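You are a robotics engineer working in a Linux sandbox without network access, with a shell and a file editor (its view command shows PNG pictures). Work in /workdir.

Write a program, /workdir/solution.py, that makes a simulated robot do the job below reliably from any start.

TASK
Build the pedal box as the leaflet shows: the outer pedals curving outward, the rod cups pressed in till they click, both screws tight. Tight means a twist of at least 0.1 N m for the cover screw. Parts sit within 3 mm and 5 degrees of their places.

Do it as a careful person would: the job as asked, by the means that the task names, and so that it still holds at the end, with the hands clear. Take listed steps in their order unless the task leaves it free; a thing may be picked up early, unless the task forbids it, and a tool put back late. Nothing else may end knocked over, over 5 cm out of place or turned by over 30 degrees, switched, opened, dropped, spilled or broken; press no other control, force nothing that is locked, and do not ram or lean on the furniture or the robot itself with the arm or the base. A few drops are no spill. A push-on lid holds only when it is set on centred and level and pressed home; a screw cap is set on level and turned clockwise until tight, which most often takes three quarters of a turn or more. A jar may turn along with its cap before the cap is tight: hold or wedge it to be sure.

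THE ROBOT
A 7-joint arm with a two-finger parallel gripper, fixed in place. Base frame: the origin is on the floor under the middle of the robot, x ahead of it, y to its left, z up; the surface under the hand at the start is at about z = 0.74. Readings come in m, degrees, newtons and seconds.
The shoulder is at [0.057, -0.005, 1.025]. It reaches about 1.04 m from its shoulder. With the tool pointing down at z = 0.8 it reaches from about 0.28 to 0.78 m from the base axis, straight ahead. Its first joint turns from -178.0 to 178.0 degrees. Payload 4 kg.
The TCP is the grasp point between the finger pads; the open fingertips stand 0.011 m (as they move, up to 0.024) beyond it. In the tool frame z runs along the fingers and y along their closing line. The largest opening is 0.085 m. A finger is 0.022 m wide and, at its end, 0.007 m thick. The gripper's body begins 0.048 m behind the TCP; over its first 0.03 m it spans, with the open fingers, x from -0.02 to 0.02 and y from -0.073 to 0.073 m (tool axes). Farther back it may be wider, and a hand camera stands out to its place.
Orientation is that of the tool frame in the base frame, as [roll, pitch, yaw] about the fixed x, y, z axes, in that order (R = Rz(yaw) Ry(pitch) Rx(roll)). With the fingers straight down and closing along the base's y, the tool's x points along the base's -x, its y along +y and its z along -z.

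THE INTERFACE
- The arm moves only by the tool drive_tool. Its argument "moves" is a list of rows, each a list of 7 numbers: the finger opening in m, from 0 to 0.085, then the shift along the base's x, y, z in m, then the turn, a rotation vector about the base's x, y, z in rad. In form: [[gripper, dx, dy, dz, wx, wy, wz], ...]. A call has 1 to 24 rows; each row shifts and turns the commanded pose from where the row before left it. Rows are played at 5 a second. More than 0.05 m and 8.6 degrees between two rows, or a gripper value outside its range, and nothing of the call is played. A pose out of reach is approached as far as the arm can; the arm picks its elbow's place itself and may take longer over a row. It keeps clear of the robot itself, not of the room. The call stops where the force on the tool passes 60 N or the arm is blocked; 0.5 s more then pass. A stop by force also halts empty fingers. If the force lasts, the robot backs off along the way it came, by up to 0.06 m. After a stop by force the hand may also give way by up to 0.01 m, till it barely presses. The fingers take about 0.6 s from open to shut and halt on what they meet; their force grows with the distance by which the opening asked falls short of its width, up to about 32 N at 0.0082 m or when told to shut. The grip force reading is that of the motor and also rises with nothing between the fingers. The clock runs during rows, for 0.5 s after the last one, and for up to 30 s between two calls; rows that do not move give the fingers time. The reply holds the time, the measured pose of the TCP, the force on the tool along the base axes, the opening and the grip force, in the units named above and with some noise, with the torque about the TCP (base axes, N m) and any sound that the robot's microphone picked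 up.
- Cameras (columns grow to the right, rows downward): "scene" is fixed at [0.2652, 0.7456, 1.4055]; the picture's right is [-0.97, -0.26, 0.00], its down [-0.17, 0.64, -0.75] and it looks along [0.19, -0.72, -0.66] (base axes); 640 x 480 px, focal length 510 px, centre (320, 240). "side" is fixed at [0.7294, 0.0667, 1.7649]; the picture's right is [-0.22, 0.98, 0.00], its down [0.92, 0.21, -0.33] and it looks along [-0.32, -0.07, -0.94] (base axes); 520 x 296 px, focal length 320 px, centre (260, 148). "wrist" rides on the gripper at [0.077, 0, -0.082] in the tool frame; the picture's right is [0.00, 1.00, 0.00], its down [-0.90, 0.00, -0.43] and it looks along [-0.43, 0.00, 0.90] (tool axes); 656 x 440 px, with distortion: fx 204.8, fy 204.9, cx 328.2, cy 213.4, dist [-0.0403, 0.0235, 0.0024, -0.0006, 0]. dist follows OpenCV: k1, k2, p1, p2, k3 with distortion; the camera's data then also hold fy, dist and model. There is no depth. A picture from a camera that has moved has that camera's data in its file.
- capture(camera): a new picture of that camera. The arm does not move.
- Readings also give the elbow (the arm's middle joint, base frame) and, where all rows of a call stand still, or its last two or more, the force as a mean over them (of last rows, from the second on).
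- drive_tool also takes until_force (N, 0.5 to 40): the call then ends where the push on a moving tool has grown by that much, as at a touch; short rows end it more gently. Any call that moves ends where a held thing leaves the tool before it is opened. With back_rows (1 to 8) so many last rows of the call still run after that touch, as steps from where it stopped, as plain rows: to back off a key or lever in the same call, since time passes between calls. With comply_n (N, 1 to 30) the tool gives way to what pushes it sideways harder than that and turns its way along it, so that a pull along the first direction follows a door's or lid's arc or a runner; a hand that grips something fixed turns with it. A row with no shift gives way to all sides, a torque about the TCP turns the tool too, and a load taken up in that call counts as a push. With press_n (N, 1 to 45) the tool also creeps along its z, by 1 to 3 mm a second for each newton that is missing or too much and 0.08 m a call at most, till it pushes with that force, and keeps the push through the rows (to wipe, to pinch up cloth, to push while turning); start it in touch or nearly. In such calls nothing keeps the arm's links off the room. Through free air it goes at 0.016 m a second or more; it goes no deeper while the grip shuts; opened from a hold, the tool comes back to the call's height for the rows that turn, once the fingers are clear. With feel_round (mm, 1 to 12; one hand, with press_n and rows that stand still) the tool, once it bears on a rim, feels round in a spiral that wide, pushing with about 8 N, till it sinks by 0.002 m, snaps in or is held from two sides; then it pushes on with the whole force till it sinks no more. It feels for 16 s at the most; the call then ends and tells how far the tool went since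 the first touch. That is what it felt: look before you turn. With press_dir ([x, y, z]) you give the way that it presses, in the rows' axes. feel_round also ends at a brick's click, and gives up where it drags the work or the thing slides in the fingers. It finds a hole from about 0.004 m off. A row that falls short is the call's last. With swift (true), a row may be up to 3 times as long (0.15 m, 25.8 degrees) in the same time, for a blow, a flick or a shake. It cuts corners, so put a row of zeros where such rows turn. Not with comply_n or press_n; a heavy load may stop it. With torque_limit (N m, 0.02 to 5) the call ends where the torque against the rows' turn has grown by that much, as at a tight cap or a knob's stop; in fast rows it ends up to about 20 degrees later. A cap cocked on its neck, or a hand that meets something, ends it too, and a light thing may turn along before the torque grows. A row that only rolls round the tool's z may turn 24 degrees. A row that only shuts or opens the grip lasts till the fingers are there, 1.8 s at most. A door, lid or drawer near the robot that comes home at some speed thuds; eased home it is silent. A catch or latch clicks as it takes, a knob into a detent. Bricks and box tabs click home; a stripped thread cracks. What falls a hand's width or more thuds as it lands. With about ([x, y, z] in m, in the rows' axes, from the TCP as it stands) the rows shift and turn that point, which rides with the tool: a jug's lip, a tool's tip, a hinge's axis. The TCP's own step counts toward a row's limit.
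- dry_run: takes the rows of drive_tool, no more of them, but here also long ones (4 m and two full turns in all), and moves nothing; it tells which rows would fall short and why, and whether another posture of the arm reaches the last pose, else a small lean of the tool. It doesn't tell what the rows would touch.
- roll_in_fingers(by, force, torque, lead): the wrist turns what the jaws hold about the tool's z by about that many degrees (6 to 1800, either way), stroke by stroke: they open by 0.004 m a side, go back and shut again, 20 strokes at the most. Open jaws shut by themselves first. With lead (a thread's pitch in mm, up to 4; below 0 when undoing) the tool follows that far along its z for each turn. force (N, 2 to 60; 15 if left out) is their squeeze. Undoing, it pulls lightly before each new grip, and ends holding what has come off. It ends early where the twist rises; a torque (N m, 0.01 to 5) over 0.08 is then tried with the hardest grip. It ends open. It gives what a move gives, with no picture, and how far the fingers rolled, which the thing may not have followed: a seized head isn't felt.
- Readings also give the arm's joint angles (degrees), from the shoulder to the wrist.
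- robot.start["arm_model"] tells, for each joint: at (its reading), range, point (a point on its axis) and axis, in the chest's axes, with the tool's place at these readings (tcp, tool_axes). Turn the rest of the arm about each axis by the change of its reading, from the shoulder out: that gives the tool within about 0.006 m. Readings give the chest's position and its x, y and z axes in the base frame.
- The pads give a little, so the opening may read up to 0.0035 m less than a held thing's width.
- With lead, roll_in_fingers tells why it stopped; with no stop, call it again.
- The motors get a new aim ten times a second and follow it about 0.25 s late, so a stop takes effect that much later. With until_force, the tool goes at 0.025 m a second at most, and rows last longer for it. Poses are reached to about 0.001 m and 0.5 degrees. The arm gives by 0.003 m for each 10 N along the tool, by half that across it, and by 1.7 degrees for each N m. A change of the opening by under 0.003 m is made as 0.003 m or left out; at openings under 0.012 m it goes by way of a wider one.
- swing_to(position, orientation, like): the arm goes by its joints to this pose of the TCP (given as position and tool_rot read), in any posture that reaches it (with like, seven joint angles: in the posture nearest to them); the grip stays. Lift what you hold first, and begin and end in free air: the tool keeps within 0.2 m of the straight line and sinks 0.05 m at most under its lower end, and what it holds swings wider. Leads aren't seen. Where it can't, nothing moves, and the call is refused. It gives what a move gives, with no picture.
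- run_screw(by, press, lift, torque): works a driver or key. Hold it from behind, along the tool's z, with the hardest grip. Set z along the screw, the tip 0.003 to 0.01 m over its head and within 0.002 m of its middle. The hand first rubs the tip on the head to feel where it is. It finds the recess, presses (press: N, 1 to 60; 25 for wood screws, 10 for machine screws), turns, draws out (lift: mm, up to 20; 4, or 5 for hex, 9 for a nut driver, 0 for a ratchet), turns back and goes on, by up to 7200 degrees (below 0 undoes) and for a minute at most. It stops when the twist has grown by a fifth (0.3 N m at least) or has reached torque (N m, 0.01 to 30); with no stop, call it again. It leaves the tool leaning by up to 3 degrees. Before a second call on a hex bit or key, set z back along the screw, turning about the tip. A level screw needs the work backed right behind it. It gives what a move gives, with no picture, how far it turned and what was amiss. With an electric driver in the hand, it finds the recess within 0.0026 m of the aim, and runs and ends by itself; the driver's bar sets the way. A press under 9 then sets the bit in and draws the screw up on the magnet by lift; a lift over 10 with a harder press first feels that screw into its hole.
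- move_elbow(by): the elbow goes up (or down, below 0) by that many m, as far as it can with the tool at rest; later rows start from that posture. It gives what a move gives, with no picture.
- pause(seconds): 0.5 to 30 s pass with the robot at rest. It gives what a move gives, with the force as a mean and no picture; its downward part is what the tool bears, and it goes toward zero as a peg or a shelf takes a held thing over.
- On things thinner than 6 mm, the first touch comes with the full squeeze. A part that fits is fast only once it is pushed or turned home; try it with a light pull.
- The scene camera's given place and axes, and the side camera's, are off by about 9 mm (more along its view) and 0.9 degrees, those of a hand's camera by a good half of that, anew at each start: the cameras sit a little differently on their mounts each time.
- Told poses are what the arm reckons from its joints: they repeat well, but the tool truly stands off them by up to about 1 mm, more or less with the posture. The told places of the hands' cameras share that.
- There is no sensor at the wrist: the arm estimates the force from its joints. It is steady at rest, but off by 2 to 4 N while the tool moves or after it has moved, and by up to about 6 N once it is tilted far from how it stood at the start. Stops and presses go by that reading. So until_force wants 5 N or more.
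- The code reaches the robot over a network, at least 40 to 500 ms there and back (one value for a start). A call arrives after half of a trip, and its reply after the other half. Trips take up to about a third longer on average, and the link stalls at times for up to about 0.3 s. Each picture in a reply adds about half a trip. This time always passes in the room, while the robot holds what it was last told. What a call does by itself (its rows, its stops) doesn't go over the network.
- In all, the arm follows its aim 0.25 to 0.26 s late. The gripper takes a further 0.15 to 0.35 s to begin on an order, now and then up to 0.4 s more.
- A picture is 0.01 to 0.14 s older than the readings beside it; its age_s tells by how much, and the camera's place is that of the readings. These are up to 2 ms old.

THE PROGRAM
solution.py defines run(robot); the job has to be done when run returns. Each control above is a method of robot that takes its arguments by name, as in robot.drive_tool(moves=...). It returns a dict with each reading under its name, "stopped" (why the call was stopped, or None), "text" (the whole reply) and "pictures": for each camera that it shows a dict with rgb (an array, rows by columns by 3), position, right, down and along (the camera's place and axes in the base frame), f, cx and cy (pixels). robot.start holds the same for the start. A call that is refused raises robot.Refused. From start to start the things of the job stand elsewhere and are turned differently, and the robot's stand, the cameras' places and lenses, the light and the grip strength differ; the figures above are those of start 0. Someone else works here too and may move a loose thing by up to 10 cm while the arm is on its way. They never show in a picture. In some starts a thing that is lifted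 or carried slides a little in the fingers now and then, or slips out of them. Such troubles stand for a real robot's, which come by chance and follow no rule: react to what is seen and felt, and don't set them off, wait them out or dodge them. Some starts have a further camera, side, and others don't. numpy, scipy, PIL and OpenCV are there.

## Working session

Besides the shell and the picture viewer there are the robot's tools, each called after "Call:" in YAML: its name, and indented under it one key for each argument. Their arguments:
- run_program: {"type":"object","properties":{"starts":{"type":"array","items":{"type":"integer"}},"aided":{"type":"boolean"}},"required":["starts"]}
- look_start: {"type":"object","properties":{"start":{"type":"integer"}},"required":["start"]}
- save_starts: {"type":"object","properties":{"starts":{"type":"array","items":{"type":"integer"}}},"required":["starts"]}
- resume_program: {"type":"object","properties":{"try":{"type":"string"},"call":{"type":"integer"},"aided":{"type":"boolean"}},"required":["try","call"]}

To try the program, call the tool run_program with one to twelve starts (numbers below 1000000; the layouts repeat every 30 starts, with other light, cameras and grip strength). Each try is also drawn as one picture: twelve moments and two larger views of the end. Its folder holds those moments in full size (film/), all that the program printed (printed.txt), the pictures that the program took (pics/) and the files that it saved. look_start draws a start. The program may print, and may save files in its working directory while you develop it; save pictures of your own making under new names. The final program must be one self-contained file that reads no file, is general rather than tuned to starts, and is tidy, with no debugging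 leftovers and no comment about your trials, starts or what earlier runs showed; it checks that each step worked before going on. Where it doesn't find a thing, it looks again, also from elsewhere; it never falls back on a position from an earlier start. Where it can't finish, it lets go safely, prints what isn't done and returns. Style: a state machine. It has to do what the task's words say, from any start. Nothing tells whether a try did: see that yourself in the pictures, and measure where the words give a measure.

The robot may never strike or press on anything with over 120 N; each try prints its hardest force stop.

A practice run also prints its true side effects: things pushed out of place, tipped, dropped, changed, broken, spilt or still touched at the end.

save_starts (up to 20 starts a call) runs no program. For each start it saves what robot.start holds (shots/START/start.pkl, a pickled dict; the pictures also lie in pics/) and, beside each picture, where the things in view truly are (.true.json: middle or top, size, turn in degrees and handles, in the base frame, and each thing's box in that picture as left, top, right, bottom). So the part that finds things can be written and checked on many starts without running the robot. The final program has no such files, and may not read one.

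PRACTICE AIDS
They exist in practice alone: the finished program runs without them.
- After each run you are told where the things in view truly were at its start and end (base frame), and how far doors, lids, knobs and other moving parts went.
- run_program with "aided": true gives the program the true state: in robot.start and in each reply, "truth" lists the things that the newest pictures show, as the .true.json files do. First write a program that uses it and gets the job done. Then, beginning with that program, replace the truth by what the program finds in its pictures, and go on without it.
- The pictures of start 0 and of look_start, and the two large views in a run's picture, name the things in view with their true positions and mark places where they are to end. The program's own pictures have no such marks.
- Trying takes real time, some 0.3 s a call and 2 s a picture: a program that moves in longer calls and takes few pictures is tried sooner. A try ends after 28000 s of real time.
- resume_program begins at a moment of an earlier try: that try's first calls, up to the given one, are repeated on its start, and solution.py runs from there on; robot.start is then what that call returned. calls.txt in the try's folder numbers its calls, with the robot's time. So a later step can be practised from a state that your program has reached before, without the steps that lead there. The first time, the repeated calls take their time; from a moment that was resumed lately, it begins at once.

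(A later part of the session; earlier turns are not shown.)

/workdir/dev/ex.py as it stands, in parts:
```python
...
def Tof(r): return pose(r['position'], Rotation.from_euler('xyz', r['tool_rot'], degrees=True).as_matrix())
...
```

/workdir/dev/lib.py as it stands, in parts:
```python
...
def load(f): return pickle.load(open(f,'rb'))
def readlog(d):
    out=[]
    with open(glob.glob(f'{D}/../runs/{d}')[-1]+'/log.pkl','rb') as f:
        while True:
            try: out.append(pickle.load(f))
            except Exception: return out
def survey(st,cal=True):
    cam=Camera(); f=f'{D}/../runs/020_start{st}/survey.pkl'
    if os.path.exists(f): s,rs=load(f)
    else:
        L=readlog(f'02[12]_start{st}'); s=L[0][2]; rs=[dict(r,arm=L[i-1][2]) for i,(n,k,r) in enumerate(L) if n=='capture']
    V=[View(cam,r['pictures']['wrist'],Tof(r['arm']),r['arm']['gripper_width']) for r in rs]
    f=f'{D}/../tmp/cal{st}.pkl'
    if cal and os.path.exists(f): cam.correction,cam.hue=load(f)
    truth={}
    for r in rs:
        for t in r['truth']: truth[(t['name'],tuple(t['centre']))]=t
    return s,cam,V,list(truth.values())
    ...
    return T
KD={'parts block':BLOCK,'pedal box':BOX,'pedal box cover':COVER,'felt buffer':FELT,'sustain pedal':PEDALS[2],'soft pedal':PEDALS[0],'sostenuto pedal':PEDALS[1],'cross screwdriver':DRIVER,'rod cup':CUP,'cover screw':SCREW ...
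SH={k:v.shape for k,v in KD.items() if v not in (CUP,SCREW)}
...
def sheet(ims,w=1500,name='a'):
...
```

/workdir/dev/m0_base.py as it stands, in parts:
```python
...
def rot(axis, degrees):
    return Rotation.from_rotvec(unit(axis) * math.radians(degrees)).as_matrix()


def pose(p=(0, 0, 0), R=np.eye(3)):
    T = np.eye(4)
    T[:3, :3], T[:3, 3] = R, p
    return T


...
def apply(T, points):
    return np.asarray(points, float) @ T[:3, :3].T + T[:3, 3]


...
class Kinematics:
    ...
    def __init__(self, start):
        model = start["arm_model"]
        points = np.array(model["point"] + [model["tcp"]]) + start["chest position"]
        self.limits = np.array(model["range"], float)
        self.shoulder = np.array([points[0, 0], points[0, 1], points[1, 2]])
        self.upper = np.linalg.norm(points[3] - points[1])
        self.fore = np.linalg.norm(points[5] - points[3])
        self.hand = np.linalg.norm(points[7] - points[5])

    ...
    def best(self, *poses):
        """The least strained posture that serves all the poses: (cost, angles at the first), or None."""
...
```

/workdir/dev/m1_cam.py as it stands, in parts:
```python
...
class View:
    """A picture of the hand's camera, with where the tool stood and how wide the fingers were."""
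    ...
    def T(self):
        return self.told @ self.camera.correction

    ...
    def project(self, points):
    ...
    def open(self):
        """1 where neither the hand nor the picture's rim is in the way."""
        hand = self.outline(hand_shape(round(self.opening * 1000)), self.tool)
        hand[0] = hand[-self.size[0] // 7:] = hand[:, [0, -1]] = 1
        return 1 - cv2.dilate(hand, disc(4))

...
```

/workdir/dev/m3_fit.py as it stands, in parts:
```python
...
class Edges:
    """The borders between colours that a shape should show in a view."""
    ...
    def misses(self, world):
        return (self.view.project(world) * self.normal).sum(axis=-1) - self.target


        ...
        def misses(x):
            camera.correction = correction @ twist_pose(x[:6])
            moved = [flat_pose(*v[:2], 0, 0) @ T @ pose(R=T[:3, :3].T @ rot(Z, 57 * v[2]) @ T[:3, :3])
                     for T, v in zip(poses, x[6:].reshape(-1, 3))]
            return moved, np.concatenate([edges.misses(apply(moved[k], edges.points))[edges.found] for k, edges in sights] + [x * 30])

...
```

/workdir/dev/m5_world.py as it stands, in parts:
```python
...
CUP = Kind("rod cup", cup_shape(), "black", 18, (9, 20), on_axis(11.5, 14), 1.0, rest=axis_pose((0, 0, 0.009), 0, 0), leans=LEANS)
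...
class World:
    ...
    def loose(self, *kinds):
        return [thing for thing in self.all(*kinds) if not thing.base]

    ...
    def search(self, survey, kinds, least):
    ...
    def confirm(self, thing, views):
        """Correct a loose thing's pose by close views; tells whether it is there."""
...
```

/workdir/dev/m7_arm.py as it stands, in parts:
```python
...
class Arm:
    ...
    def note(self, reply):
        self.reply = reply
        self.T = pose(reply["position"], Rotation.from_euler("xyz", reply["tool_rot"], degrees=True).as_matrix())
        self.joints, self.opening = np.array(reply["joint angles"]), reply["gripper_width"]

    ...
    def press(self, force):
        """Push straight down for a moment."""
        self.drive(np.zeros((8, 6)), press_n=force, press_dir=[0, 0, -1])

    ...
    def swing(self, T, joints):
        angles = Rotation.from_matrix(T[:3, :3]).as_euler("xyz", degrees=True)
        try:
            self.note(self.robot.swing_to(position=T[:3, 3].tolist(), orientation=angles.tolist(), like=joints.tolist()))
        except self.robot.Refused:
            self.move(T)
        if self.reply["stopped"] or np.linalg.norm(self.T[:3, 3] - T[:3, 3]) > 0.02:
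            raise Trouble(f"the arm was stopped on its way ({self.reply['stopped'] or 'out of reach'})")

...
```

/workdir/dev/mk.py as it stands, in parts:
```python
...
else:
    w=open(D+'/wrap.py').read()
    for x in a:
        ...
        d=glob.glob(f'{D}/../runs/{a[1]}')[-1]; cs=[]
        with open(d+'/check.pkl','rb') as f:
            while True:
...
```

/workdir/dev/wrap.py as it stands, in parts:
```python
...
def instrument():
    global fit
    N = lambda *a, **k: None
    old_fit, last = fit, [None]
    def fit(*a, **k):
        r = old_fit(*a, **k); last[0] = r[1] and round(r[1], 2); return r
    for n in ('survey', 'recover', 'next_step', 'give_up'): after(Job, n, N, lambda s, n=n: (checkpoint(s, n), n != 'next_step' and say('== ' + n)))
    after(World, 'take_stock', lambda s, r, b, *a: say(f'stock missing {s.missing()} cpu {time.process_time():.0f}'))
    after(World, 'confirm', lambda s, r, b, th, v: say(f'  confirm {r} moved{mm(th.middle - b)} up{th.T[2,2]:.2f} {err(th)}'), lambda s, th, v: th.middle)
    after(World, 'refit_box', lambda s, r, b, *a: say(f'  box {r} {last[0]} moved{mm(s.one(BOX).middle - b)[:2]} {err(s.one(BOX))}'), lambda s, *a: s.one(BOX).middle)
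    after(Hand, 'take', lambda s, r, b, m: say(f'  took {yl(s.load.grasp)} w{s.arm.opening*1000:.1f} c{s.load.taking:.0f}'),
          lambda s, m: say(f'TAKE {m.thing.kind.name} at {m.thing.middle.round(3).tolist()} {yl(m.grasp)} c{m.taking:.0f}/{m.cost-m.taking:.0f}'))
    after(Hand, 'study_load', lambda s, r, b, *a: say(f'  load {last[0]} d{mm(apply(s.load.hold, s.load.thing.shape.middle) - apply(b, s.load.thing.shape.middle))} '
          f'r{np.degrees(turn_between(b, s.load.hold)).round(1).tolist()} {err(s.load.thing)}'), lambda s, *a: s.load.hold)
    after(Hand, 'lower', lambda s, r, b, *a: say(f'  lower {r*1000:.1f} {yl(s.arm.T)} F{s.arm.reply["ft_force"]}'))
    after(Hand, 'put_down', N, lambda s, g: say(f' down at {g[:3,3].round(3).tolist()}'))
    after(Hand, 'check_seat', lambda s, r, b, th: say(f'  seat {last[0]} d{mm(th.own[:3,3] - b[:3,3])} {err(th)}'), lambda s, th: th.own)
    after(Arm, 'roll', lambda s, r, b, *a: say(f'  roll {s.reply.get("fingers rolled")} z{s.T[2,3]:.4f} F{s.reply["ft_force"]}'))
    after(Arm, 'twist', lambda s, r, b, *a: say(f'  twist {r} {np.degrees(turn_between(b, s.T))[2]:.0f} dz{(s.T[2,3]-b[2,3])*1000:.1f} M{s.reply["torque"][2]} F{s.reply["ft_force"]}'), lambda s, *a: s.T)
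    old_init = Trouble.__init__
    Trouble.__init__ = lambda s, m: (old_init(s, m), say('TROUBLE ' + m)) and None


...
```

```bash
cd /workdir; cat runs/024_start1/trace.txt
```

```text
[322 0s] TAKE sustain pedal at [0.522, 0.362, 0.747] (180,0,0) c0/5
[332 525s]   confirm True moved[-0.1, 0.4, 0.0] up1.00 err[-1, 1, -1] tilt0
[339 536s]    stop: stopped in row 6: the held thing left the tool; the commanded pose is now the measured one
[339 536s] TROUBLE the sustain pedal is not between the fingers
[339 536s] == recover
[340 538s] == survey
[399 616s]   box True 0.56 moved[0.5, -0.1] err[0, 1, 0] tilt0
[399 616s] stock missing [] cpu 14
[399 616s] TAKE sustain pedal at [0.522, 0.361, 0.747] (185,0,0) c0/5
[411 643s]   confirm True moved[0.4, -0.1, 0.0] up1.00 err[0, 1, -1] tilt0
[420 655s]   load 0.71 d[-0.1, -0.2, -0.1] r[-0.0, 0.3, -0.1] err[-1, 0, 0] tilt0
[420 655s]   took (185,0,0) w18.0 c0
[426 662s]   load 0.52 d[0.7, -0.1, 0.2] r[-0.0, -1.1, 0.1] err[0, 0, -1] tilt1
[426 662s]   box True 0.47 moved[-0.5, 0.5] err[0, 1, 0] tilt0
[432 669s]   lower 24.7 (182,-1,0) F[-3.4, 0.1, -4.2]
[437 676s]   lower -0.4 (182,-1,0) F[-2.6, 1.2, -1.5]
[443 682s]   seat 0.69 d[0.4, 1.2, -0.3] err[0, 1, 0] tilt0
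[443 682s] TAKE soft pedal at [0.543, 0.426, 0.747] (180,0,0) c0/5
[454 696s]   confirm True moved[0.4, -0.2, 0.0] up1.00 err[-1, 0, -1] tilt0
[463 708s]   load 0.7 d[-0.6, -0.2, 0.1] r[-0.1, 0.9, -0.3] err[-2, 0, 0] tilt0
[463 708s]   took (180,0,0) w18.0 c0
[470 716s]   load 0.47 d[0.5, -0.1, 0.4] r[0.0, 0.2, -0.0] err[-1, 0, -1] tilt1
[470 716s]   box True 0.36 moved[0.5, -0.9] err[0, 0, 0] tilt0
[475 725s]   lower -0.5 (182,1,0) F[-3.7, 2.7, -2.7]
[481 731s]   seat 0.63 d[-0.6, 0.6, -0.4] err[-1, 0, 0] tilt0
[481 731s] TAKE rod cup at [0.615, 0.23, 0.748] (260,-55,0) c2/2
[496 754s]   confirm True moved[-0.1, 0.1, -0.9] up0.06 err[0, 2, -2] tilt90
[505 766s]   load 0.75 d[0.3, 0.2, 0.8] r[-0.1, 0.1, 0.0] err[1, 2, -2] tilt90
[505 766s]   took (260,-55,0) w12.4 c2
[514 782s]   load None d[0.0, 0.0, 0.0] r[0.0, 0.0, 0.0] err[-2, 1, -1] tilt4
[514 782s]   box True 0.38 moved[-0.7, -0.0] err[0, 0, 0] tilt0
[520 790s]   lower 5.7 (152,32,0) F[-3.0, 0.6, 1.1]
[529 803s]   lower 6.1 (152,32,0) F[-4.0, 2.0, 0.9]
[538 817s]   lower 5.5 (151,31,0) F[-2.7, 0.3, -0.4]
[547 830s]   lower 2.6 (152,31,0) F[-4.3, 1.0, -0.7]
[555 843s]   lower -1.4 (152,32,0) F[-4.6, 1.1, 1.0]
[563 856s]   lower -1.7 (151,32,0) F[-11.2, 1.3, 1.4]
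[572 870s]   lower 1.9 (152,31,0) F[-3.9, 0.2, -0.2]
[580 882s]   lower -1.0 (152,32,0) F[-4.2, -0.3, 4.9]
[588 894s]   lower -0.5 (152,32,0) F[-2.7, -0.9, 2.4]
[596 907s]   lower -2.1 (151,32,0) F[-2.4, 1.8, 0.8]
[604 919s]   lower -1.8 (152,32,0) F[-1.6, 0.2, 1.4]
[612 932s]   lower -2.2 (152,32,0) F[-2.6, 1.9, 1.3]
[620 944s]   lower -2.1 (152,32,0) F[-0.7, 0.0, 1.3]
[623 951s] TROUBLE the rod cup does not go into its seat
[623 951s] == recover
[624 952s]  down at [0.615, 0.234, 0.747]
[632 967s]   load 0.0 d[0.0, 0.0, 0.0] r[0.0, 0.0, 0.0] err[2, 10, -1] tilt68
[636 973s]   lower 0.5 (259,-54,-7) F[-3.4, -1.8, -1.4]
[639 978s] == survey
[698 1058s]   box True 0.51 moved[3.7, 0.2] err[0, 1, 0] tilt0
[698 1058s] stock missing [] cpu 31
[698 1058s] TAKE rod cup at [0.662, 0.03, 0.748] (127,-55,0) c4/1
[708 1078s]   confirm True moved[0.5, -0.6, -0.8] up0.07 err[1, 0, -1] tilt90
[717 1090s]   load 0.56 d[0.3, 0.1, 0.6] r[-0.0, 0.0, 0.0] err[1, 0, -2] tilt90
[717 1090s]   took (128,-55,0) w12.4 c4
[727 1105s]   load None d[0.0, 0.0, 0.0] r[0.0, 0.0, 0.0] err[-2, 2, 0] tilt4
[727 1105s]   box True 0.38 moved[-0.6, -0.3] err[0, 0, 0] tilt0
[733 1112s]   lower 6.6 (151,31,0) F[-3.2, 0.8, 0.6]
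[739 1118s]   lower 6.4 (151,31,0) F[-1.1, 0.6, 1.6]
[742 1125s]    heard: snap
[748 1131s]   seat 0.96 d[1.2, 1.0, -0.6] err[1, 0, 0] tilt0
[748 1131s] TAKE rod cup at [0.611, 0.219, 0.748] (260,-45,0) c3/2
[763 1153s]   confirm True moved[0.3, -0.0, -1.3] up0.07 err[0, 1, -2] tilt90
[777 1180s]   load 1.0 d[-1.5, 0.0, 0.4] r[0.0, 0.5, -0.0] err[0, 1, -1] tilt89
[777 1180s]   took (82,35,0) w12.4 c4
[787 1199s]   load None d[0.0, 0.0, 0.0] r[0.0, 0.0, 0.0] err[0, 0, -2] tilt4
[787 1199s]   box True 0.49 moved[-0.3, 0.3] err[-1, 1, 0] tilt0
[792 1206s]   lower 0.0 (315,-51,0) F[-2.1, 1.3, 1.4]
[793 1208s]    heard: snap
[799 1214s]   seat 1.0 d[0.6, -0.3, -0.5] err[-1, 0, -1] tilt0
[799 1214s] TAKE rod cup at [0.572, 0.489, 0.749] (212,-55,0) c1/6
[816 1249s]   confirm True moved[0.6, 0.1, -0.6] up-0.08 err[0, 1, -1] tilt90
[825 1263s]   load 0.77 d[-0.8, 0.0, -0.4] r[0.0, 1.0, -0.0] err[0, 0, -2] tilt90
[825 1263s]   took (211,-45,0) w12.0 c2
[825 1263s]  down at [0.472, 0.416, 0.749]
[829 1269s]   load 0.81 d[-0.5, 0.1, 0.0] r[0.0, 0.9, -0.0] err[0, 0, -3] tilt86
[833 1276s]   lower -2.8 (140,-48,0) F[-2.1, -0.1, 1.6]
[835 1279s] TAKE rod cup at [0.475, 0.414, 0.749] (320,-55,0) c2/2
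[851 1309s]   confirm True moved[0.1, 0.9, -1.1] up0.05 err[0, 1, -1] tilt90
[860 1322s]   load 0.54 d[0.3, 0.0, 0.8] r[-0.0, 0.2, 0.0] err[-1, 1, -1] tilt90
[860 1322s]   took (320,-55,0) w12.4 c1
[869 1335s]   load None d[0.0, 0.0, 0.0] r[0.0, 0.0, 0.0] err[0, -1, 0] tilt3
[869 1335s]   box True 0.37 moved[0.2, -0.3] err[0, 0, 0] tilt0
[876 1344s]   lower 0.2 (241,33,0) F[-4.8, -2.4, 3.0]
[877 1346s]    heard: snap
[883 1353s]   seat 1.0 d[-1.4, 0.2, -0.9] err[0, 1, -1] tilt0
[883 1353s] TAKE cover at [0.55, -0.079, 0.768] (181,0,0) c0/0
[895 1366s]   box True 0.44 moved[0.3, 1.2] err[0, 2, 0] tilt0
[895 1366s]   confirm True moved[-0.2, 0.0, 0.0] up1.00 err[0, 0, 0] tilt0
[904 1377s]   load 0.74 d[-0.0, -0.2, 0.1] r[0.3, -0.3, -0.0] err[1, 1, 0] tilt0
[904 1377s]   took (181,0,0) w28.0 c0
[911 1387s]   load 0.85 d[-0.0, 0.0, 0.7] r[-0.2, 0.1, 0.2] err[0, 0, 0] tilt0
[911 1387s]   box True 0.5 moved[0.7, -1.0] err[1, 1, 0] tilt0
[916 1393s]   lower -0.6 (271,0,0) F[-1.5, 0.8, -2.9]
[922 1399s]   seat 0.87 d[-0.3, -0.3, -0.3] err[0, 1, 0] tilt0
[922 1399s] TAKE screw at [0.657, 0.079, 0.744] (138,0,0) c1/3
[936 1422s]   confirm True moved[-0.4, 0.6, 0.0] up0.14 err[0, 2, 0] tilt82
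[945 1435s]   load 0.77 d[1.1, -0.2, -0.0] r[0.0, -0.4, -0.1] err[0, 0, -1] tilt80
[945 1435s]   took (139,0,0) w10.8 c0
[945 1435s]  down at [0.64, 0.088, 0.745]
[950 1445s]   load 0.74 d[0.3, 0.1, 0.2] r[-0.0, -0.2, 0.1] err[0, 0, -1] tilt81
[954 1452s]   lower -1.1 (260,0,0) F[-3.0, 0.6, 2.6]
[956 1455s] TAKE screw at [0.641, 0.096, 0.744] (260,-55,0) c2/2
[969 1470s]   confirm True moved[0.4, 0.2, -0.0] up0.14 err[0, 1, 0] tilt82
[978 1483s]   load 0.79 d[0.4, -0.0, 0.4] r[0.0, 0.8, -0.0] err[0, 0, -1] tilt82
[978 1483s]   took (260,-55,0) w10.4 c2
[987 1496s]   load 0.89 d[0.8, -0.0, 0.4] r[-0.0, 0.5, 0.0] err[0, 0, -1] tilt2
[987 1496s]   box True 0.89 moved[0.3, -0.5] err[1, 0, 0] tilt0
[992 1502s]   lower 0.2 (270,28,1) F[-1.6, 1.2, 2.3]
[998 1508s]   seat 0.69 d[-2.5, 0.1, 0.7] err[0, -2, 1] tilt0
[1009 1521s]   box True 0.58 moved[0.2, 0.7] err[1, 1, 0] tilt0
[1014 1528s]   lower 1.2 (182,0,0) F[-2.4, 1.6, 0.7]
[1018 1586s]    stop: it turns too hard, or the strokes slip, at about 0.09 N m
[1018 1586s]   roll 597.0 z0.8363 F[-2.4, 1.4, -2.3]
[1020 1588s] TAKE screw at [0.576, 0.172, 0.744] (253,-20,0) c5/4
[1032 1609s]   box True 0.75 moved[-1.4, -0.4] err[0, 0, 0] tilt0
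[1032 1609s]   confirm True moved[-0.5, -0.5, 0.0] up0.14 err[0, 1, 0] tilt82
[1041 1622s]   load 0.92 d[0.1, 0.1, -0.1] r[0.0, -0.8, -0.0] err[0, 1, 1] tilt83
[1041 1622s]   took (252,-20,0) w10.8 c4
[1041 1622s]  down at [0.584, 0.248, 0.745]
[1049 1638s]   load 0.82 d[-0.2, 0.0, -0.4] r[0.0, -0.6, -0.1] err[0, 0, 0] tilt83
[1053 1645s]   lower 0.7 (120,-21,0) F[-3.6, 1.5, 2.4]
[1055 1648s] TAKE screw at [0.58, 0.255, 0.744] (300,-55,0) c3/2
[1071 1675s]   box True 0.71 moved[-0.0, -0.5] err[0, 0, 0] tilt0
[1071 1675s]   confirm True moved[-0.9, 0.5, -0.0] up0.14 err[0, 0, 0] tilt82
[1080 1688s]   load 0.93 d[0.2, -0.0, 0.1] r[0.0, 0.8, -0.0] err[0, 0, 0] tilt81
[1080 1688s]   took (302,-55,0) w10.4 c2
[1089 1700s]   load 0.75 d[0.7, -0.0, 0.4] r[-0.0, 0.6, 0.0] err[0, 0, 0] tilt2
[1089 1700s]   box True 0.77 moved[1.5, -0.5] err[1, -1, 0] tilt0
[1094 1706s]   lower 0.8 (301,28,0) F[-2.8, 1.4, 1.5]
[1100 1712s]   seat 0.71 d[-0.5, -0.5, 0.1] err[1, -1, 0] tilt0
[1109 1723s]   box True 0.73 moved[-0.7, 1.0] err[0, 0, 0] tilt0
[1114 1729s]   lower 1.1 (208,0,0) F[-0.9, 0.3, 1.3]
[1118 1799s]   roll 516.0 z0.8364 F[-2.2, 0.6, -2.4]
[1124 1857s]   roll 720.0 z0.8367 F[-0.5, 0.0, -2.9]
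[1126 1862s]    out of reach, approached as far as the arm can: row 11 (row 11: joint 6, 7 at its end (1 is at the s
[1126 1862s] TROUBLE the hand was stopped short of its aim (out of reach)
[1126 1862s] == recover
[1127 1863s] == survey
[1190 1957s]   box True 0.75 moved[0.4, 0.2] err[1, 1, 0] tilt0
[1190 1957s] stock missing [] cpu 63
[1201 1977s]   box True 0.78 moved[-0.5, -0.4] err[0, 0, 0] tilt0
[1206 1984s]   lower 1.1 (208,0,0) F[-3.1, 0.8, 0.8]
[1210 2017s]    stop: the twist at the wrist rose to the torque asked for
[1210 2017s]   roll 316.0 z0.8368 F[-1.7, 2.5, -0.2]
[1212 2019s] TAKE screwdriver at [0.712, 0.355, 0.752] (270,-45,0) c6/1
[1227 2043s]   confirm True moved[-0.3, -0.0, 0.0] up0.06 err[0, 0, -3] tilt0
[1236 2056s]   load 0.62 d[0.5, -0.2, 1.0] r[-0.1, 2.0, 0.1] err[0, 0, -3] tilt1
[1236 2056s]   took (269,-45,0) w33.2 c5
[1247 2074s]   load 0.39 d[0.1, 0.0, 0.3] r[0.1, -0.1, -0.1] err[-3, 2, 0] tilt89
[1247 2074s]   box True 0.75 moved[0.5, 0.1] err[1, 0, 0] tilt0
[1252 2080s]   lower 2.4 (150,44,0) F[-3.5, 0.5, 0.0]
[1254 2088s]    stop: stopped in row 24: the held thing left the tool; the commanded pose is now the measured one
[1254 2088s]   twist False -126 dz-47.0 M-0.05 F[-1.0, -0.3, -2.8]
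[1257 2092s] TROUBLE the screwdriver is not between the fingers
[1257 2092s] == recover
[1258 2094s] == survey
[1326 2195s]   box True 0.8 moved[-0.1, 0.3] err[1, 1, 0] tilt0
[1326 2195s] stock missing [] cpu 72
[1326 2195s] TROUBLE no way to grip the screwdriver was found
[1326 2195s] == give_up
[1327 2200s] END cpu 72
```

```bash
cd /workdir/dev; cat >> lib.py <<'E'

import io,zlib
def runlog(d):
    "dict call number -> (name, kw, reply)"
    L=readlog(d); n=L[0][1].get('n',0); return {n+i:x for i,x in enumerate(L)}
def job_at(d,call):
    ns=dict(globals()); exec(open(D+'/wrap.py').read(),ns); ns['P']=None; cs=[]
    with open(glob.glob(f'{D}/../runs/{d}')[-1]+'/check.pkl','rb') as f:
        while True:
            try: cs.append(pickle.load(f))
            except EOFError: break
    n,name,b=[c for c in cs if c[0]<=call][-1]
    return ns['Up'](io.BytesIO(zlib.decompress(b))).load()[0]
def views_of(L,cam,a,b):
    out=[]
    for n in range(a,b+1):
        if n in L and L[n][0]=='capture' and L[n][1]['camera']=='wrist':
            v=View(cam,L[n][2]['pictures']['wrist'],Tof(L[n-1][2]),L[n-1][2]['gripper_width']); v.truth=L[n][2].get('truth'); v.n=n; out.append(v)
    return out
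def crop(v,p,r=30,k=6):
    c=v.project(np.array(p,float)); M=np.array([[k,0,k*(r-c[0])],[0,k,k*(r-c[1])]]); return cv2.warpAffine(v.rgb[:,:,::-1],M,(2*r*k,2*r*k),flags=cv2.INTER_CUBIC)
def over(v,sh,T,r=30,k=6,others=()):
    p=apply(T,sh.middle); im=crop(v,p,r,k); c=v.project(p); im=(255*(im/255.)**.6).astype(np.uint8)
    e=Edges(v,sh,T,list(others))
    if len(e.points):
        e.search(T,2); m=e.misses(apply(T,e.points))
        for q,f,d in zip(v.project(apply(T,e.points)),e.found,m): cv2.circle(im,tuple(((q-c+r)*k).round().astype(int).tolist()),1,(0,255,0) if f and abs(d)<1 else (255,0,255),-1)
    cv2.putText(im,str(getattr(v,'n','')),(3,14),0,.5,(0,255,255)); return im
def calls(L,a,b):
    for n in range(a,b+1):
        if n in L:
            nm,kw,r=L[n]
            if isinstance(r,str) or nm=='capture': print(n,nm); continue
            o={k:v for k,v in kw.items() if k not in('moves','like','orientation','position','about','press_dir')}
            print(n,nm[:5],o,r['position'],r['tool_rot'],'F',r['ft_force'],'M',r['torque'][2],'w',r['gripper_width'],(r['stopped'] or '')[:45])
E
cat > a1.py <<'E'
from lib import *
L=runlog('024*'); j=job_at('024*',481); cam=j.arm.camera
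ims=[]
for a,b,c0 in ((482,505,[0.615,0.229,0.749]),(699,717,[0.662,0.029,0.749])):
    V=views_of(L,cam,a,b); w=job_at('024*',a).world; cup=min(w.loose(CUP),key=lambda t:np.linalg.norm(t.middle-c0)); w.confirm(cup,V[:3])
    for v in V[:3]: ims.append(over(v,CUP.shape,cup.T,20,9))
    t=min((t for t in V[3].truth if t['name']=='rod cup'),key=lambda t:np.linalg.norm(V[3].tool[:3,3]-t['centre'])); print(t)
    ims.append((255*(crop(V[3],t['centre'],30,6)/255.)**.6).astype(np.uint8))
for v in views_of(L,cam,506,514)+views_of(L,cam,778,787): ims.append((255*(crop(v,v.tool[:3,3]+v.tool[:3,2]*.04,60,3)/255.)**.6).astype(np.uint8))
sheet(ims)
E
python a1.py
```

```text
{'name': 'rod cup', 'centre': [0.613, 0.23, 0.826], 'size': [0.018, 0.018, 0.024], 'yaw': 169.0, 'tilt': 90, 'foot_top_z': [0.816, 0.836]}
{'name': 'rod cup', 'centre': [0.662, 0.029, 0.825], 'size': [0.018, 0.018, 0.024], 'yaw': -143.0, 'tilt': 90, 'foot_top_z': [0.816, 0.835]}
```

View /workdir/tmp/a.png

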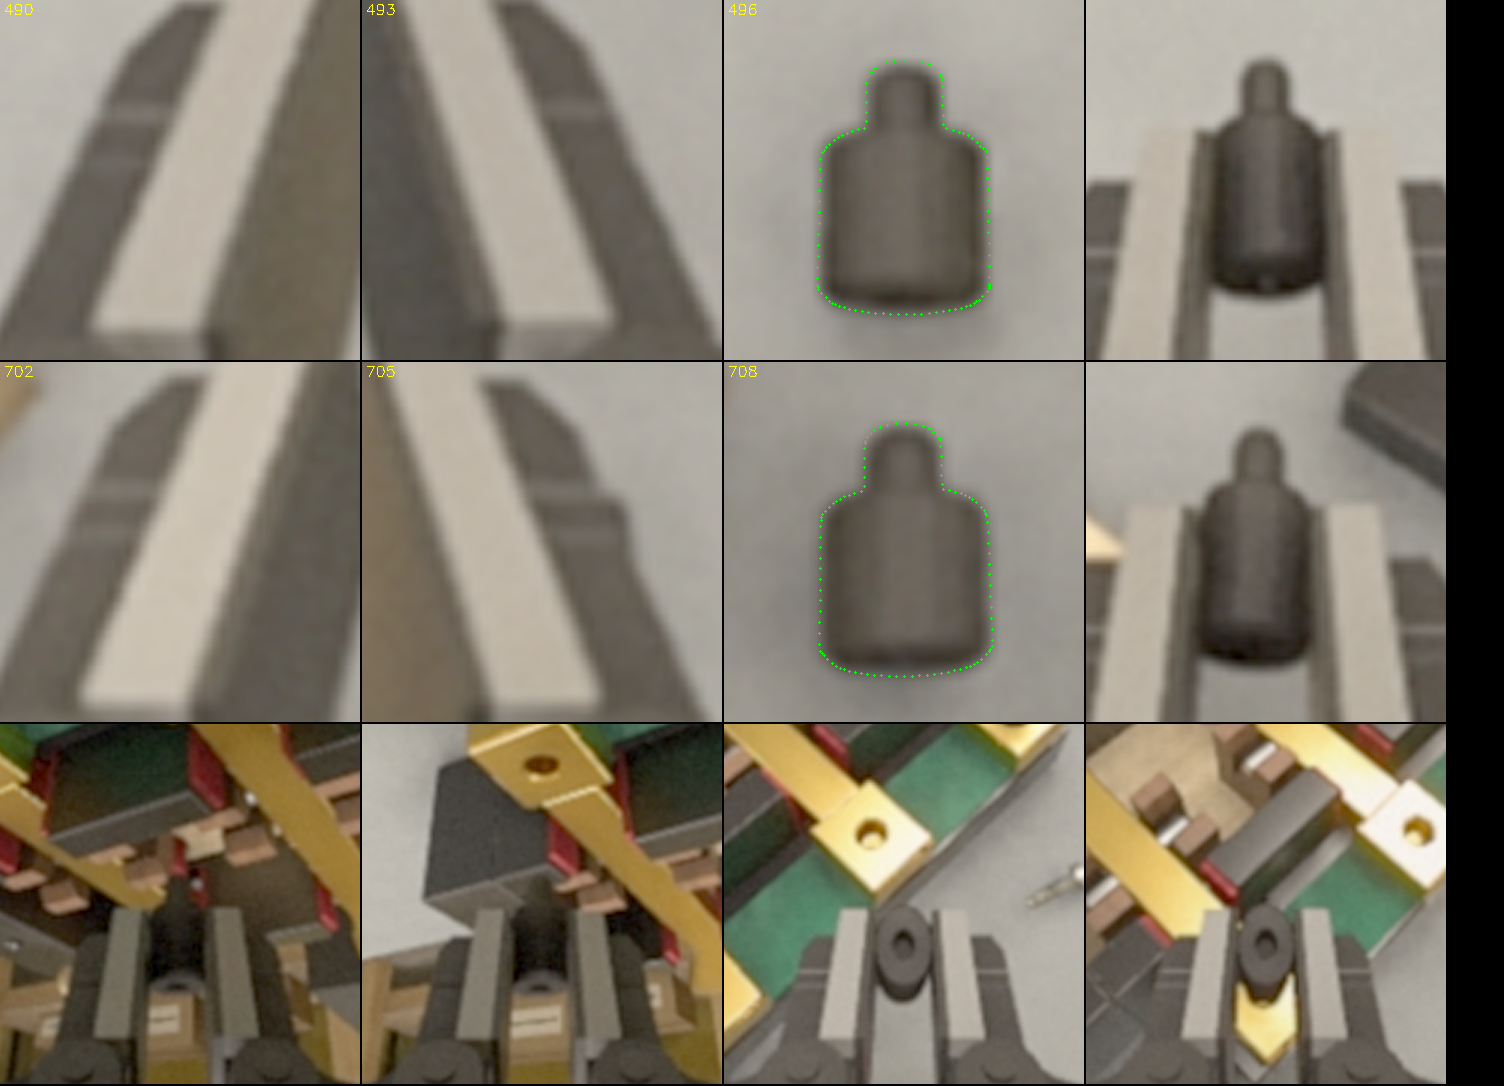

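```bash
cd /workdir/dev; cat > a1.py <<'E'
from lib import *
L=runlog('024*'); j=job_at('024*',481); cam=j.arm.camera
calls(L,1013,1020); calls(L,1113,1126); calls(L,1205,1212); calls(L,1250,1256)
ims=[]
for a,b,c in ((993,1032,[0.447,0.242,0.814]),(1095,1112,[0.449,0.01,0.814]),(1191,1205,[0.449,0.01,0.814])):
    for v in views_of(L,cam,a,b):
        t=[(t['centre'],t['yaw'],t['tilt']) for t in v.truth if t['name']=='cover screw' and np.linalg.norm(np.array(t['centre'])-c)<.02]; print(v.n,t)
        im=crop(v,c,20,5); cv2.putText(im,str(v.n),(3,14),0,.5,(0,255,255)); ims.append(im)
for v in views_of(L,cam,1228,1262):
    print(v.n,[(t['name'][:8],t['centre'],t['yaw'],t['tilt']) for t in v.truth if 'screw' in t['name']]); ims.append(cv2.resize(v.rgb[:,:,::-1],None,fx=1.1,fy=1.1))
sheet(ims)
E
python a1.py
```

```text
1013 drive {'until_force': 6} [0.4495, 0.0112, 0.8363] [-179.8, -0.2, 1.3] F [-1.9, -0.3, 2.8] M 0.07 w 0.0204 stopped in row 8: the force on the tool chang
1014 drive {'until_force': 6} [0.4499, 0.0109, 0.8363] [179.8, 0.1, 1.8] F [-2.4, 1.6, 0.7] M 0.1 w 0.0204 stopped in row 3: the force on the tool chang
1015 drive {} [0.4499, 0.011, 0.8372] [179.8, 0.1, 1.3] F [-1.7, 0.4, -0.2] M 0.05 w 0.0204 
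1016 drive {} [0.4499, 0.011, 0.8372] [-179.5, 0.1, 1.3] F [-2.6, 1.4, -1.5] M 0.05 w 0.0204 
1017 drive {} [0.4491, 0.0102, 0.8378] [-179.8, -0.2, 1.3] F [-2.0, 0.0, -2.6] M -0.06 w 0.0204 
1018 roll_ {'by': 720, 'force': 15, 'torque': 0.12, 'lead': 0.3} [0.4493, 0.01, 0.8363] [-180.0, 0.0, -81.0] F [-2.4, 1.4, -2.3] M 0.18 w 0.0164 it turns too hard, or the strokes slip, at ab
1019 drive {} [0.4493, 0.01, 0.8362] [-180.0, 0.0, -81.0] F [-2.4, 1.2, -2.2] M 0.18 w 0.0196 
1020 drive {} [0.4495, 0.0102, 0.8565] [-179.9, 0.0, -81.0] F [-4.1, 1.3, -3.5] M -0.07 w 0.0196 
1113 drive {'until_force': 6} [0.4468, 0.242, 0.8361] [-180.0, 0.0, 28.7] F [-2.4, 0.6, 0.1] M 0.13 w 0.0204 stopped in row 8: the force on the tool chang
1114 drive {'until_force': 6} [0.4472, 0.2422, 0.8361] [-180.0, 0.0, 28.1] F [-0.9, 0.3, 1.3] M 0.15 w 0.0204 stopped in row 3: the force on the tool chang
1115 drive {} [0.4471, 0.2421, 0.8372] [-180.0, 0.0, 28.7] F [-1.6, 1.3, -1.2] M 0.14 w 0.0204 
1116 drive {} [0.4472, 0.2422, 0.8372] [-180.0, 0.0, 28.7] F [-1.5, 1.4, -1.4] M 0.13 w 0.0204 
1117 drive {} [0.4462, 0.2425, 0.837] [180.0, 0.0, 28.1] F [-2.2, 1.9, -1.3] M 0.02 w 0.0204 
1118 roll_ {'by': 720, 'force': 15, 'torque': 0.12, 'lead': 0.3} [0.4474, 0.2416, 0.8364] [179.9, 0.0, -127.6] F [-2.2, 0.6, -2.4] M 0.0 w 0.0168 
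1119 drive {} [0.4474, 0.2415, 0.8364] [179.9, 0.0, -127.6] F [-2.3, 0.5, -2.4] M 0.0 w 0.0196 
1120 drive {} [0.4477, 0.2419, 0.8366] [179.7, 0.0, 5.9] F [-1.6, -0.6, 0.4] M 0.07 w 0.0196 
1121 drive {} [0.448, 0.2421, 0.8366] [179.9, 0.1, 28.3] F [-2.3, 1.0, -0.7] M -0.21 w 0.0196 
1122 drive {} [0.4464, 0.2422, 0.8366] [179.9, 0.1, 28.2] F [-2.3, 1.1, -1.0] M -0.09 w 0.0196 
1123 drive {} [0.4468, 0.2427, 0.8378] [-179.9, -0.4, 28.7] F [-2.3, -0.6, -2.0] M 0.09 w 0.0196 
1124 roll_ {'by': 720, 'force': 15, 'torque': 0.12, 'lead': 0.3} [0.447, 0.2419, 0.8367] [-179.8, 0.1, -151.8] F [-0.5, 0.0, -2.9] M -0.01 w 0.0164 
1125 drive {} [0.447, 0.2419, 0.8367] [-179.8, 0.1, -151.8] F [-0.7, 0.0, -3.1] M -0.01 w 0.0204 
1126 drive {} [0.447, 0.2421, 0.8362] [-179.9, 0.2, 151.9] F [-0.5, 0.8, 0.4] M 0.12 w 0.02 
1205 drive {'until_force': 6} [0.4468, 0.2424, 0.8361] [179.9, 0.0, 28.4] F [-4.1, 1.2, -0.5] M 0.01 w 0.0204 stopped in row 8: the force on the tool chang
1206 drive {'until_force': 6} [0.4467, 0.2423, 0.8361] [180.0, -0.1, 28.4] F [-3.1, 0.8, 0.8] M -0.04 w 0.0204 stopped in row 3: the force on the tool chang
1207 drive {} [0.4468, 0.2422, 0.8373] [179.9, -0.1, 28.9] F [-3.5, 1.5, -0.3] M 0.06 w 0.0204 
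1208 drive {} [0.4471, 0.2424, 0.8376] [-179.6, 0.0, 28.4] F [-2.8, 1.7, -1.6] M -0.1 w 0.0204 
1209 drive {} [0.4473, 0.2424, 0.8377] [179.8, 0.3, 28.4] F [-2.5, 0.4, -0.7] M 0.17 w 0.0204 
1210 roll_ {'by': 720, 'force': 15, 'torque': 0.12, 'lead': 0.3} [0.4473, 0.2417, 0.8368] [179.8, 0.1, -62.8] F [-1.7, 2.5, -0.2] M 0.08 w 0.0172 the twist at the wrist rose to the torque ask
1211 drive {} [0.4473, 0.2417, 0.8368] [179.8, 0.1, -62.8] F [-1.4, 2.4, -0.3] M 0.07 w 0.0204 
1212 drive {} [0.4471, 0.2417, 0.856] [179.8, 0.1, -62.8] F [-1.6, 0.8, -2.1] M 0.18 w 0.0204 
1250 drive {} [0.4566, 0.2364, 0.9851] [-179.8, 43.6, -29.8] F [-0.8, -0.6, -2.2] M -0.03 w 0.0332 
1251 drive {'until_force': 6} [0.4569, 0.2362, 0.9796] [179.6, 43.8, -30.2] F [-3.7, 1.2, 2.0] M 0.37 w 0.0332 stopped in row 5: the force on the tool chang
1252 drive {'until_force': 6} [0.4568, 0.2361, 0.9796] [179.5, 43.7, -30.2] F [-3.5, 0.5, 0.0] M 0.13 w 0.0332 stopped in row 3: the force on the tool chang
1253 drive {'press_n': 12} [0.4574, 0.2359, 0.9795] [179.5, 44.0, -30.2] F [-3.7, -0.5, 11.8] M 0.13 w 0.0332 
1254 drive {'press_n': 12, 'torque_limit': 0.35} [0.4387, 0.1927, 0.9326] [-178.0, 35.0, -154.7] F [-1.0, -0.3, -2.8] M -0.05 w 0.0 stopped in row 24: the held thing left the to
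1255 drive {} [0.4384, 0.193, 0.9331] [-177.9, 35.0, -151.8] F [-2.9, -0.5, -1.2] M -0.13 w 0.0 
1256 drive {'until_force': 8} [0.4377, 0.1932, 0.945] [-178.0, 35.0, -151.9] F [-1.3, -0.9, -3.4] M -0.1 w 0.0 
998 []
1004 []
1009 []
1026 []
1029 []
1032 []
1100 [([0.449, 0.01, 0.806], 133.0, 0)]
1106 [([0.449, 0.01, 0.806], 133.0, 0)]
1109 [([0.449, 0.01, 0.806], 133.0, 0)]
1198 [([0.449, 0.01, 0.806], 133.0, 0)]
1201 [([0.449, 0.01, 0.806], 133.0, 0)]
1236 [('cover sc', [0.447, 0.242, 0.803], -84.0, 0), ('cover sc', [0.449, 0.01, 0.806], 133.0, 0), ('cross sc', [0.712, 0.356, 0.83], 89.0, 1)]
1244 [('cover sc', [0.447, 0.242, 0.803], -84.0, 0), ('cover sc', [0.449, 0.01, 0.806], 133.0, 0), ('cross sc', [0.48, 0.292, 0.917], -12.0, 89)]
1247 [('cover sc', [0.447, 0.242, 0.803], -84.0, 0), ('cover sc', [0.449, 0.01, 0.806], 133.0, 0), ('cross sc', [0.45, 0.24, 0.933], -12.0, 89)]
1260 [('cover sc', [0.447, 0.242, 0.803], -84.0, 0), ('cover sc', [0.449, 0.01, 0.806], 133.0, 0), ('cross sc', [0.573, 0.288, 0.752], 151.0, 101)]
```

View /workdir/tmp/a.png

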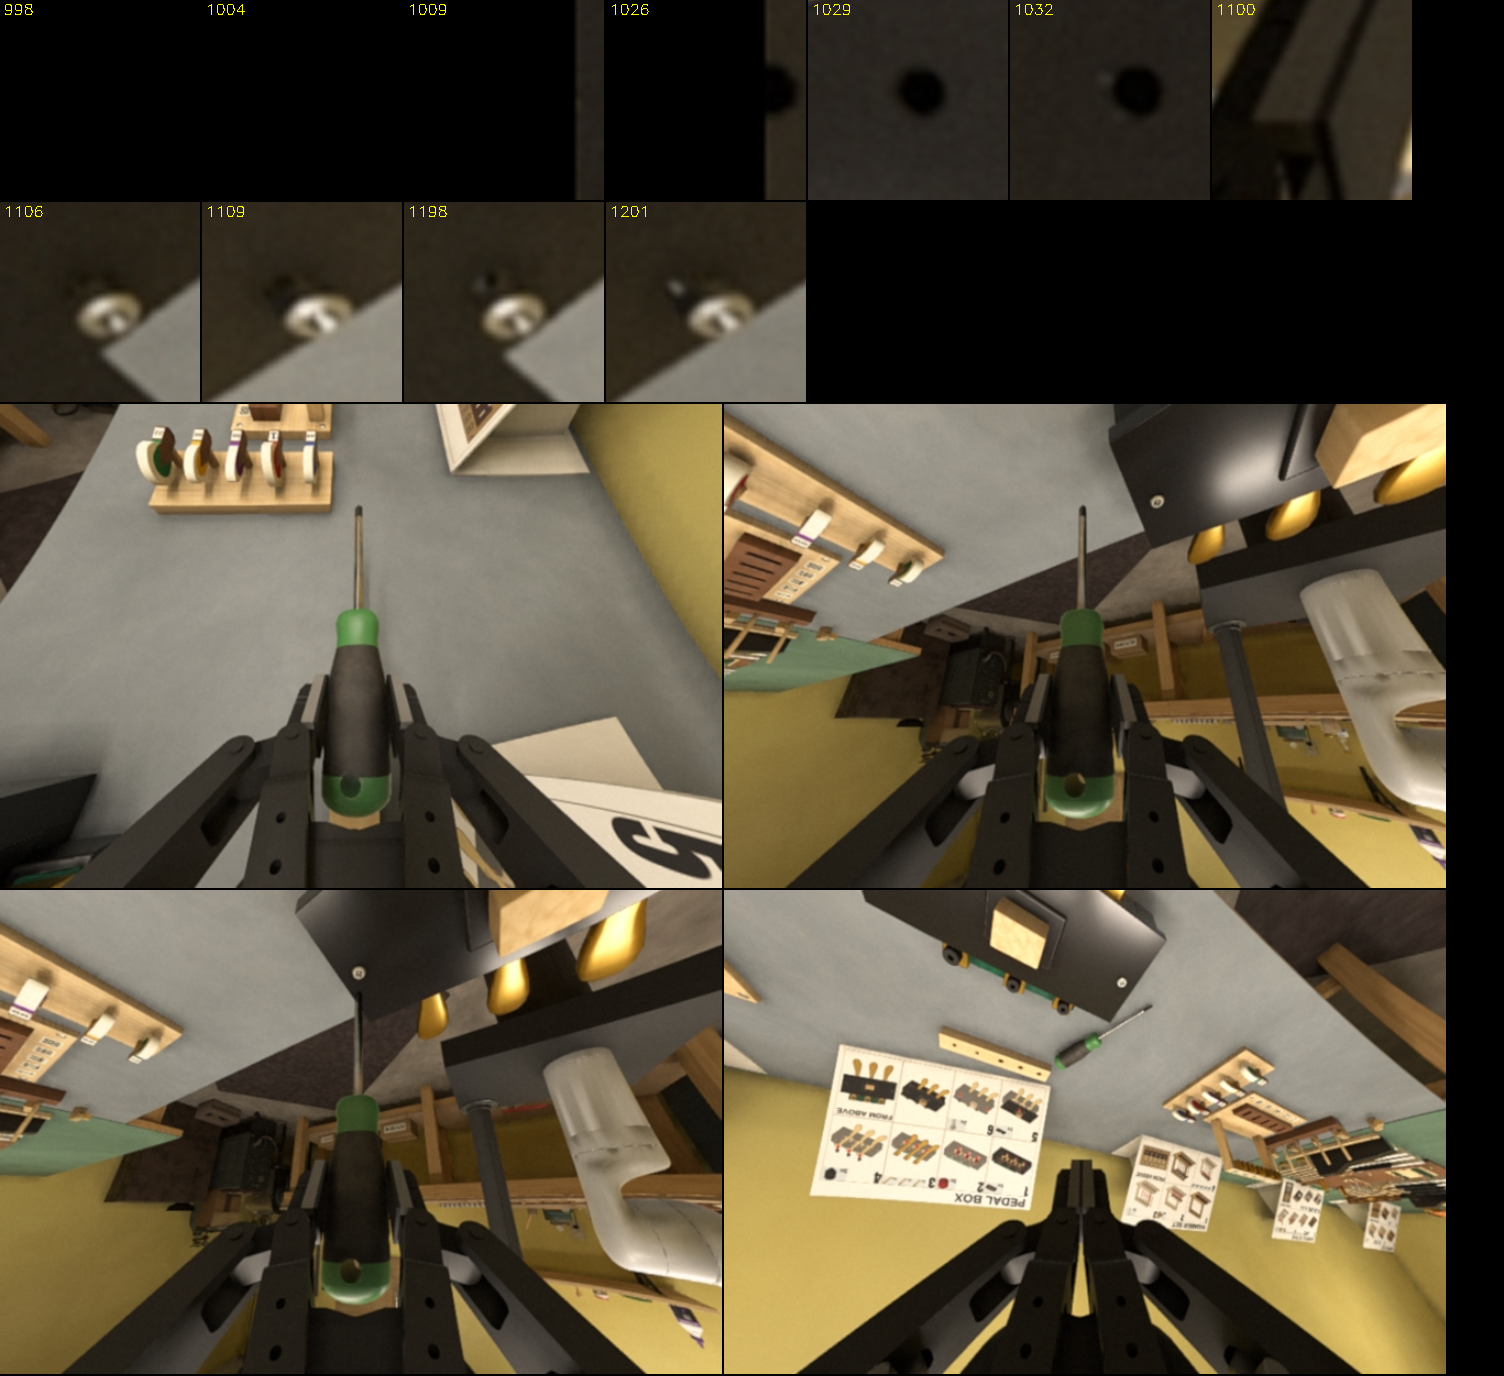

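```bash
cd /workdir/dev; cat > a1.py <<'E'
from lib import *
L=runlog('024*'); j=job_at('024*',1212); cam=j.arm.camera
for n in (1246,1253,1254): print(L[n][2]['text'].replace('\n',' | '))
print(L[1254][1]['about'],L[1254][1]['moves'][0]); print(L[1018][2]['text']); 
K=j.arm.kinematics; T=Tof(L[1253][2]); tip=T[:3,3]+L[1254][1]['about']; print(tip)
for a in range(0,136,15):
    print(a,K.best(pose(tip)@pose(R=rot(Z,-a))@pose(-tip)@T))
E
python a1.py; ls ../runs/024_start1/film
```

```text
time: 2074.1 | position: [0.4573, 0.2354, 0.9951] | tool_rot: [-179.6, 43.7, -29.5] | ft_force: [-3.1, 2.2, -2.5] | mean force: [-3.0, 2.17, -2.49] | torque: [-0.29, -0.11, 0.2] | gripper_width: 0.0332 | finger_force: 26.5 | joint angles: [1.6, 47.6, -23.5, 63.1, -16.4, 100.1, -50.8] | elbow: [0.3692, 0.0029, 1.3111] | chest position: [-0.0001, 0.0001, 1.0248] | chest axes: [[1.0, 0.0, 0.0], [0.0, 1.0, 0.0], [0.0, 0.0, 1.0]]
time: 2082.1 | position: [0.4574, 0.2359, 0.9795] | tool_rot: [179.5, 44.0, -30.2] | ft_force: [-3.7, -0.5, 11.8] | mean force: [-3.55, -0.36, 10.33] | torque: [-0.23, -0.1, 0.13] | gripper_width: 0.0332 | finger_force: 27.2 | joint angles: [2.0, 48.8, -22.9, 63.8, -16.2, 98.9, -50.4] | elbow: [0.375, 0.0049, 1.3039] | joints allow a turn about the tool's z of: [140.0, -280.0] | chest position: [-0.0003, 0.0, 1.0248] | chest axes: [[1.0, 0.0, 0.0002], [0.0, 1.0, 0.0001], [-0.0002, -0.0001, 1.0]]
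time: 2088.1 | position: [0.4387, 0.1927, 0.9326] | tool_rot: [-178.0, 35.0, -154.7] | ft_force: [-1.0, -0.3, -2.8] | torque: [0.16, -0.27, -0.05] | gripper_width: 0.0 | finger_force: 22.0 | joint angles: [51.7, 8.8, 24.0, 136.0, -156.1, -1.2, -28.0] | elbow: [0.106, 0.049, 1.44] | joints allow a turn about the tool's z of: [160.0, -260.0] | chest position: [-0.0001, 0.0001, 1.0248] | chest axes: [[1.0, 0.0, 0.0], [0.0, 1.0, 0.0], [0.0, 0.0, 1.0]] | stopped in row 24: the held thing left the tool; the commanded pose is now the measured one
[-0.011233704282450407, 0.0053273722643786825, -0.16389948429956402] [0, 0.0, 0.0, 0.0, 0.0, 0.0, -0.09817477042468103]
time: 1586.0
position: [0.4493, 0.01, 0.8363]
tool_rot: [-180.0, 0.0, -81.0]
ft_force: [-2.4, 1.4, -2.3]
mean force: [-2.31, 1.33, -2.31]
torque: [-0.19, -0.22, 0.18]
gripper_width: 0.0164
finger_force: 0.0
joint angles: [18.6, 29.2, 23.8, 115.2, -18.2, 39.2, -64.2]
elbow: [0.2591, 0.0611, 1.3911]
chest position: [-0.0001, 0.0001, 1.0248]
chest axes: [[1.0, 0.0, 0.0], [0.0, 1.0, 0.0], [0.0, 0.0, 1.0]]
fingers rolled: 597.0
strokes: 6
stopped: it turns too hard, or the strokes slip, at about 0.09 N m
[0.4462 0.2412 0.8156]
0 (0.335706117981486, array([  0.5966,  48.5363, -25.9512,  64.4229, -14.7238,  98.5308, -51.9159]))
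15 (0.0033507040678870796, array([  8.5584,  40.7156,   0.    ,  76.0386, -33.7628,  92.8186, -46.1089]))
30 (0.0, array([  5.2176,  34.6489,  -0.    ,  87.8142, -39.3382,  82.2075, -50.863 ]))
45 (0.0, array([  2.8697,  28.3899,  -0.    ,  99.4285, -45.6979,  71.2842, -54.9882]))
60 (0.0, array([  2.0514,  22.0271,   0.    , 110.5386, -53.3214,  59.9839, -58.7592]))
75 (0.0022835927175420406, array([  3.6258,  15.7174,  -0.    , 120.6758, -62.7694,  47.9523, -62.4993]))
90 (0.4161196027013599, array([  8.8709,   9.8506,   0.    , 129.1227, -74.9008,  34.3516, -66.3402]))
105 (1.099766768729027, array([ 19.0287,   5.3677,   0.    , 134.8308, -93.1798,  18.0803, -67.4506]))
120 (1.509367077902699, array([ 103.0475,   15.7938,   82.6723,  136.6548, -104.2846,   18.5768,  -79.6383]))
135 (0.9963570554228093, array([ 47.0359,   5.9601,   0.    , 134.1164,  88.8233,  21.2979,  66.9441]))
00_0s.png
01_53s.png
02_133s.png
03_211s.png
04_338s.png
05_520s.png
06_713s.png
07_926s.png
08_1143s.png
09_1409s.png
10_1799s.png
11_2200s.png
```

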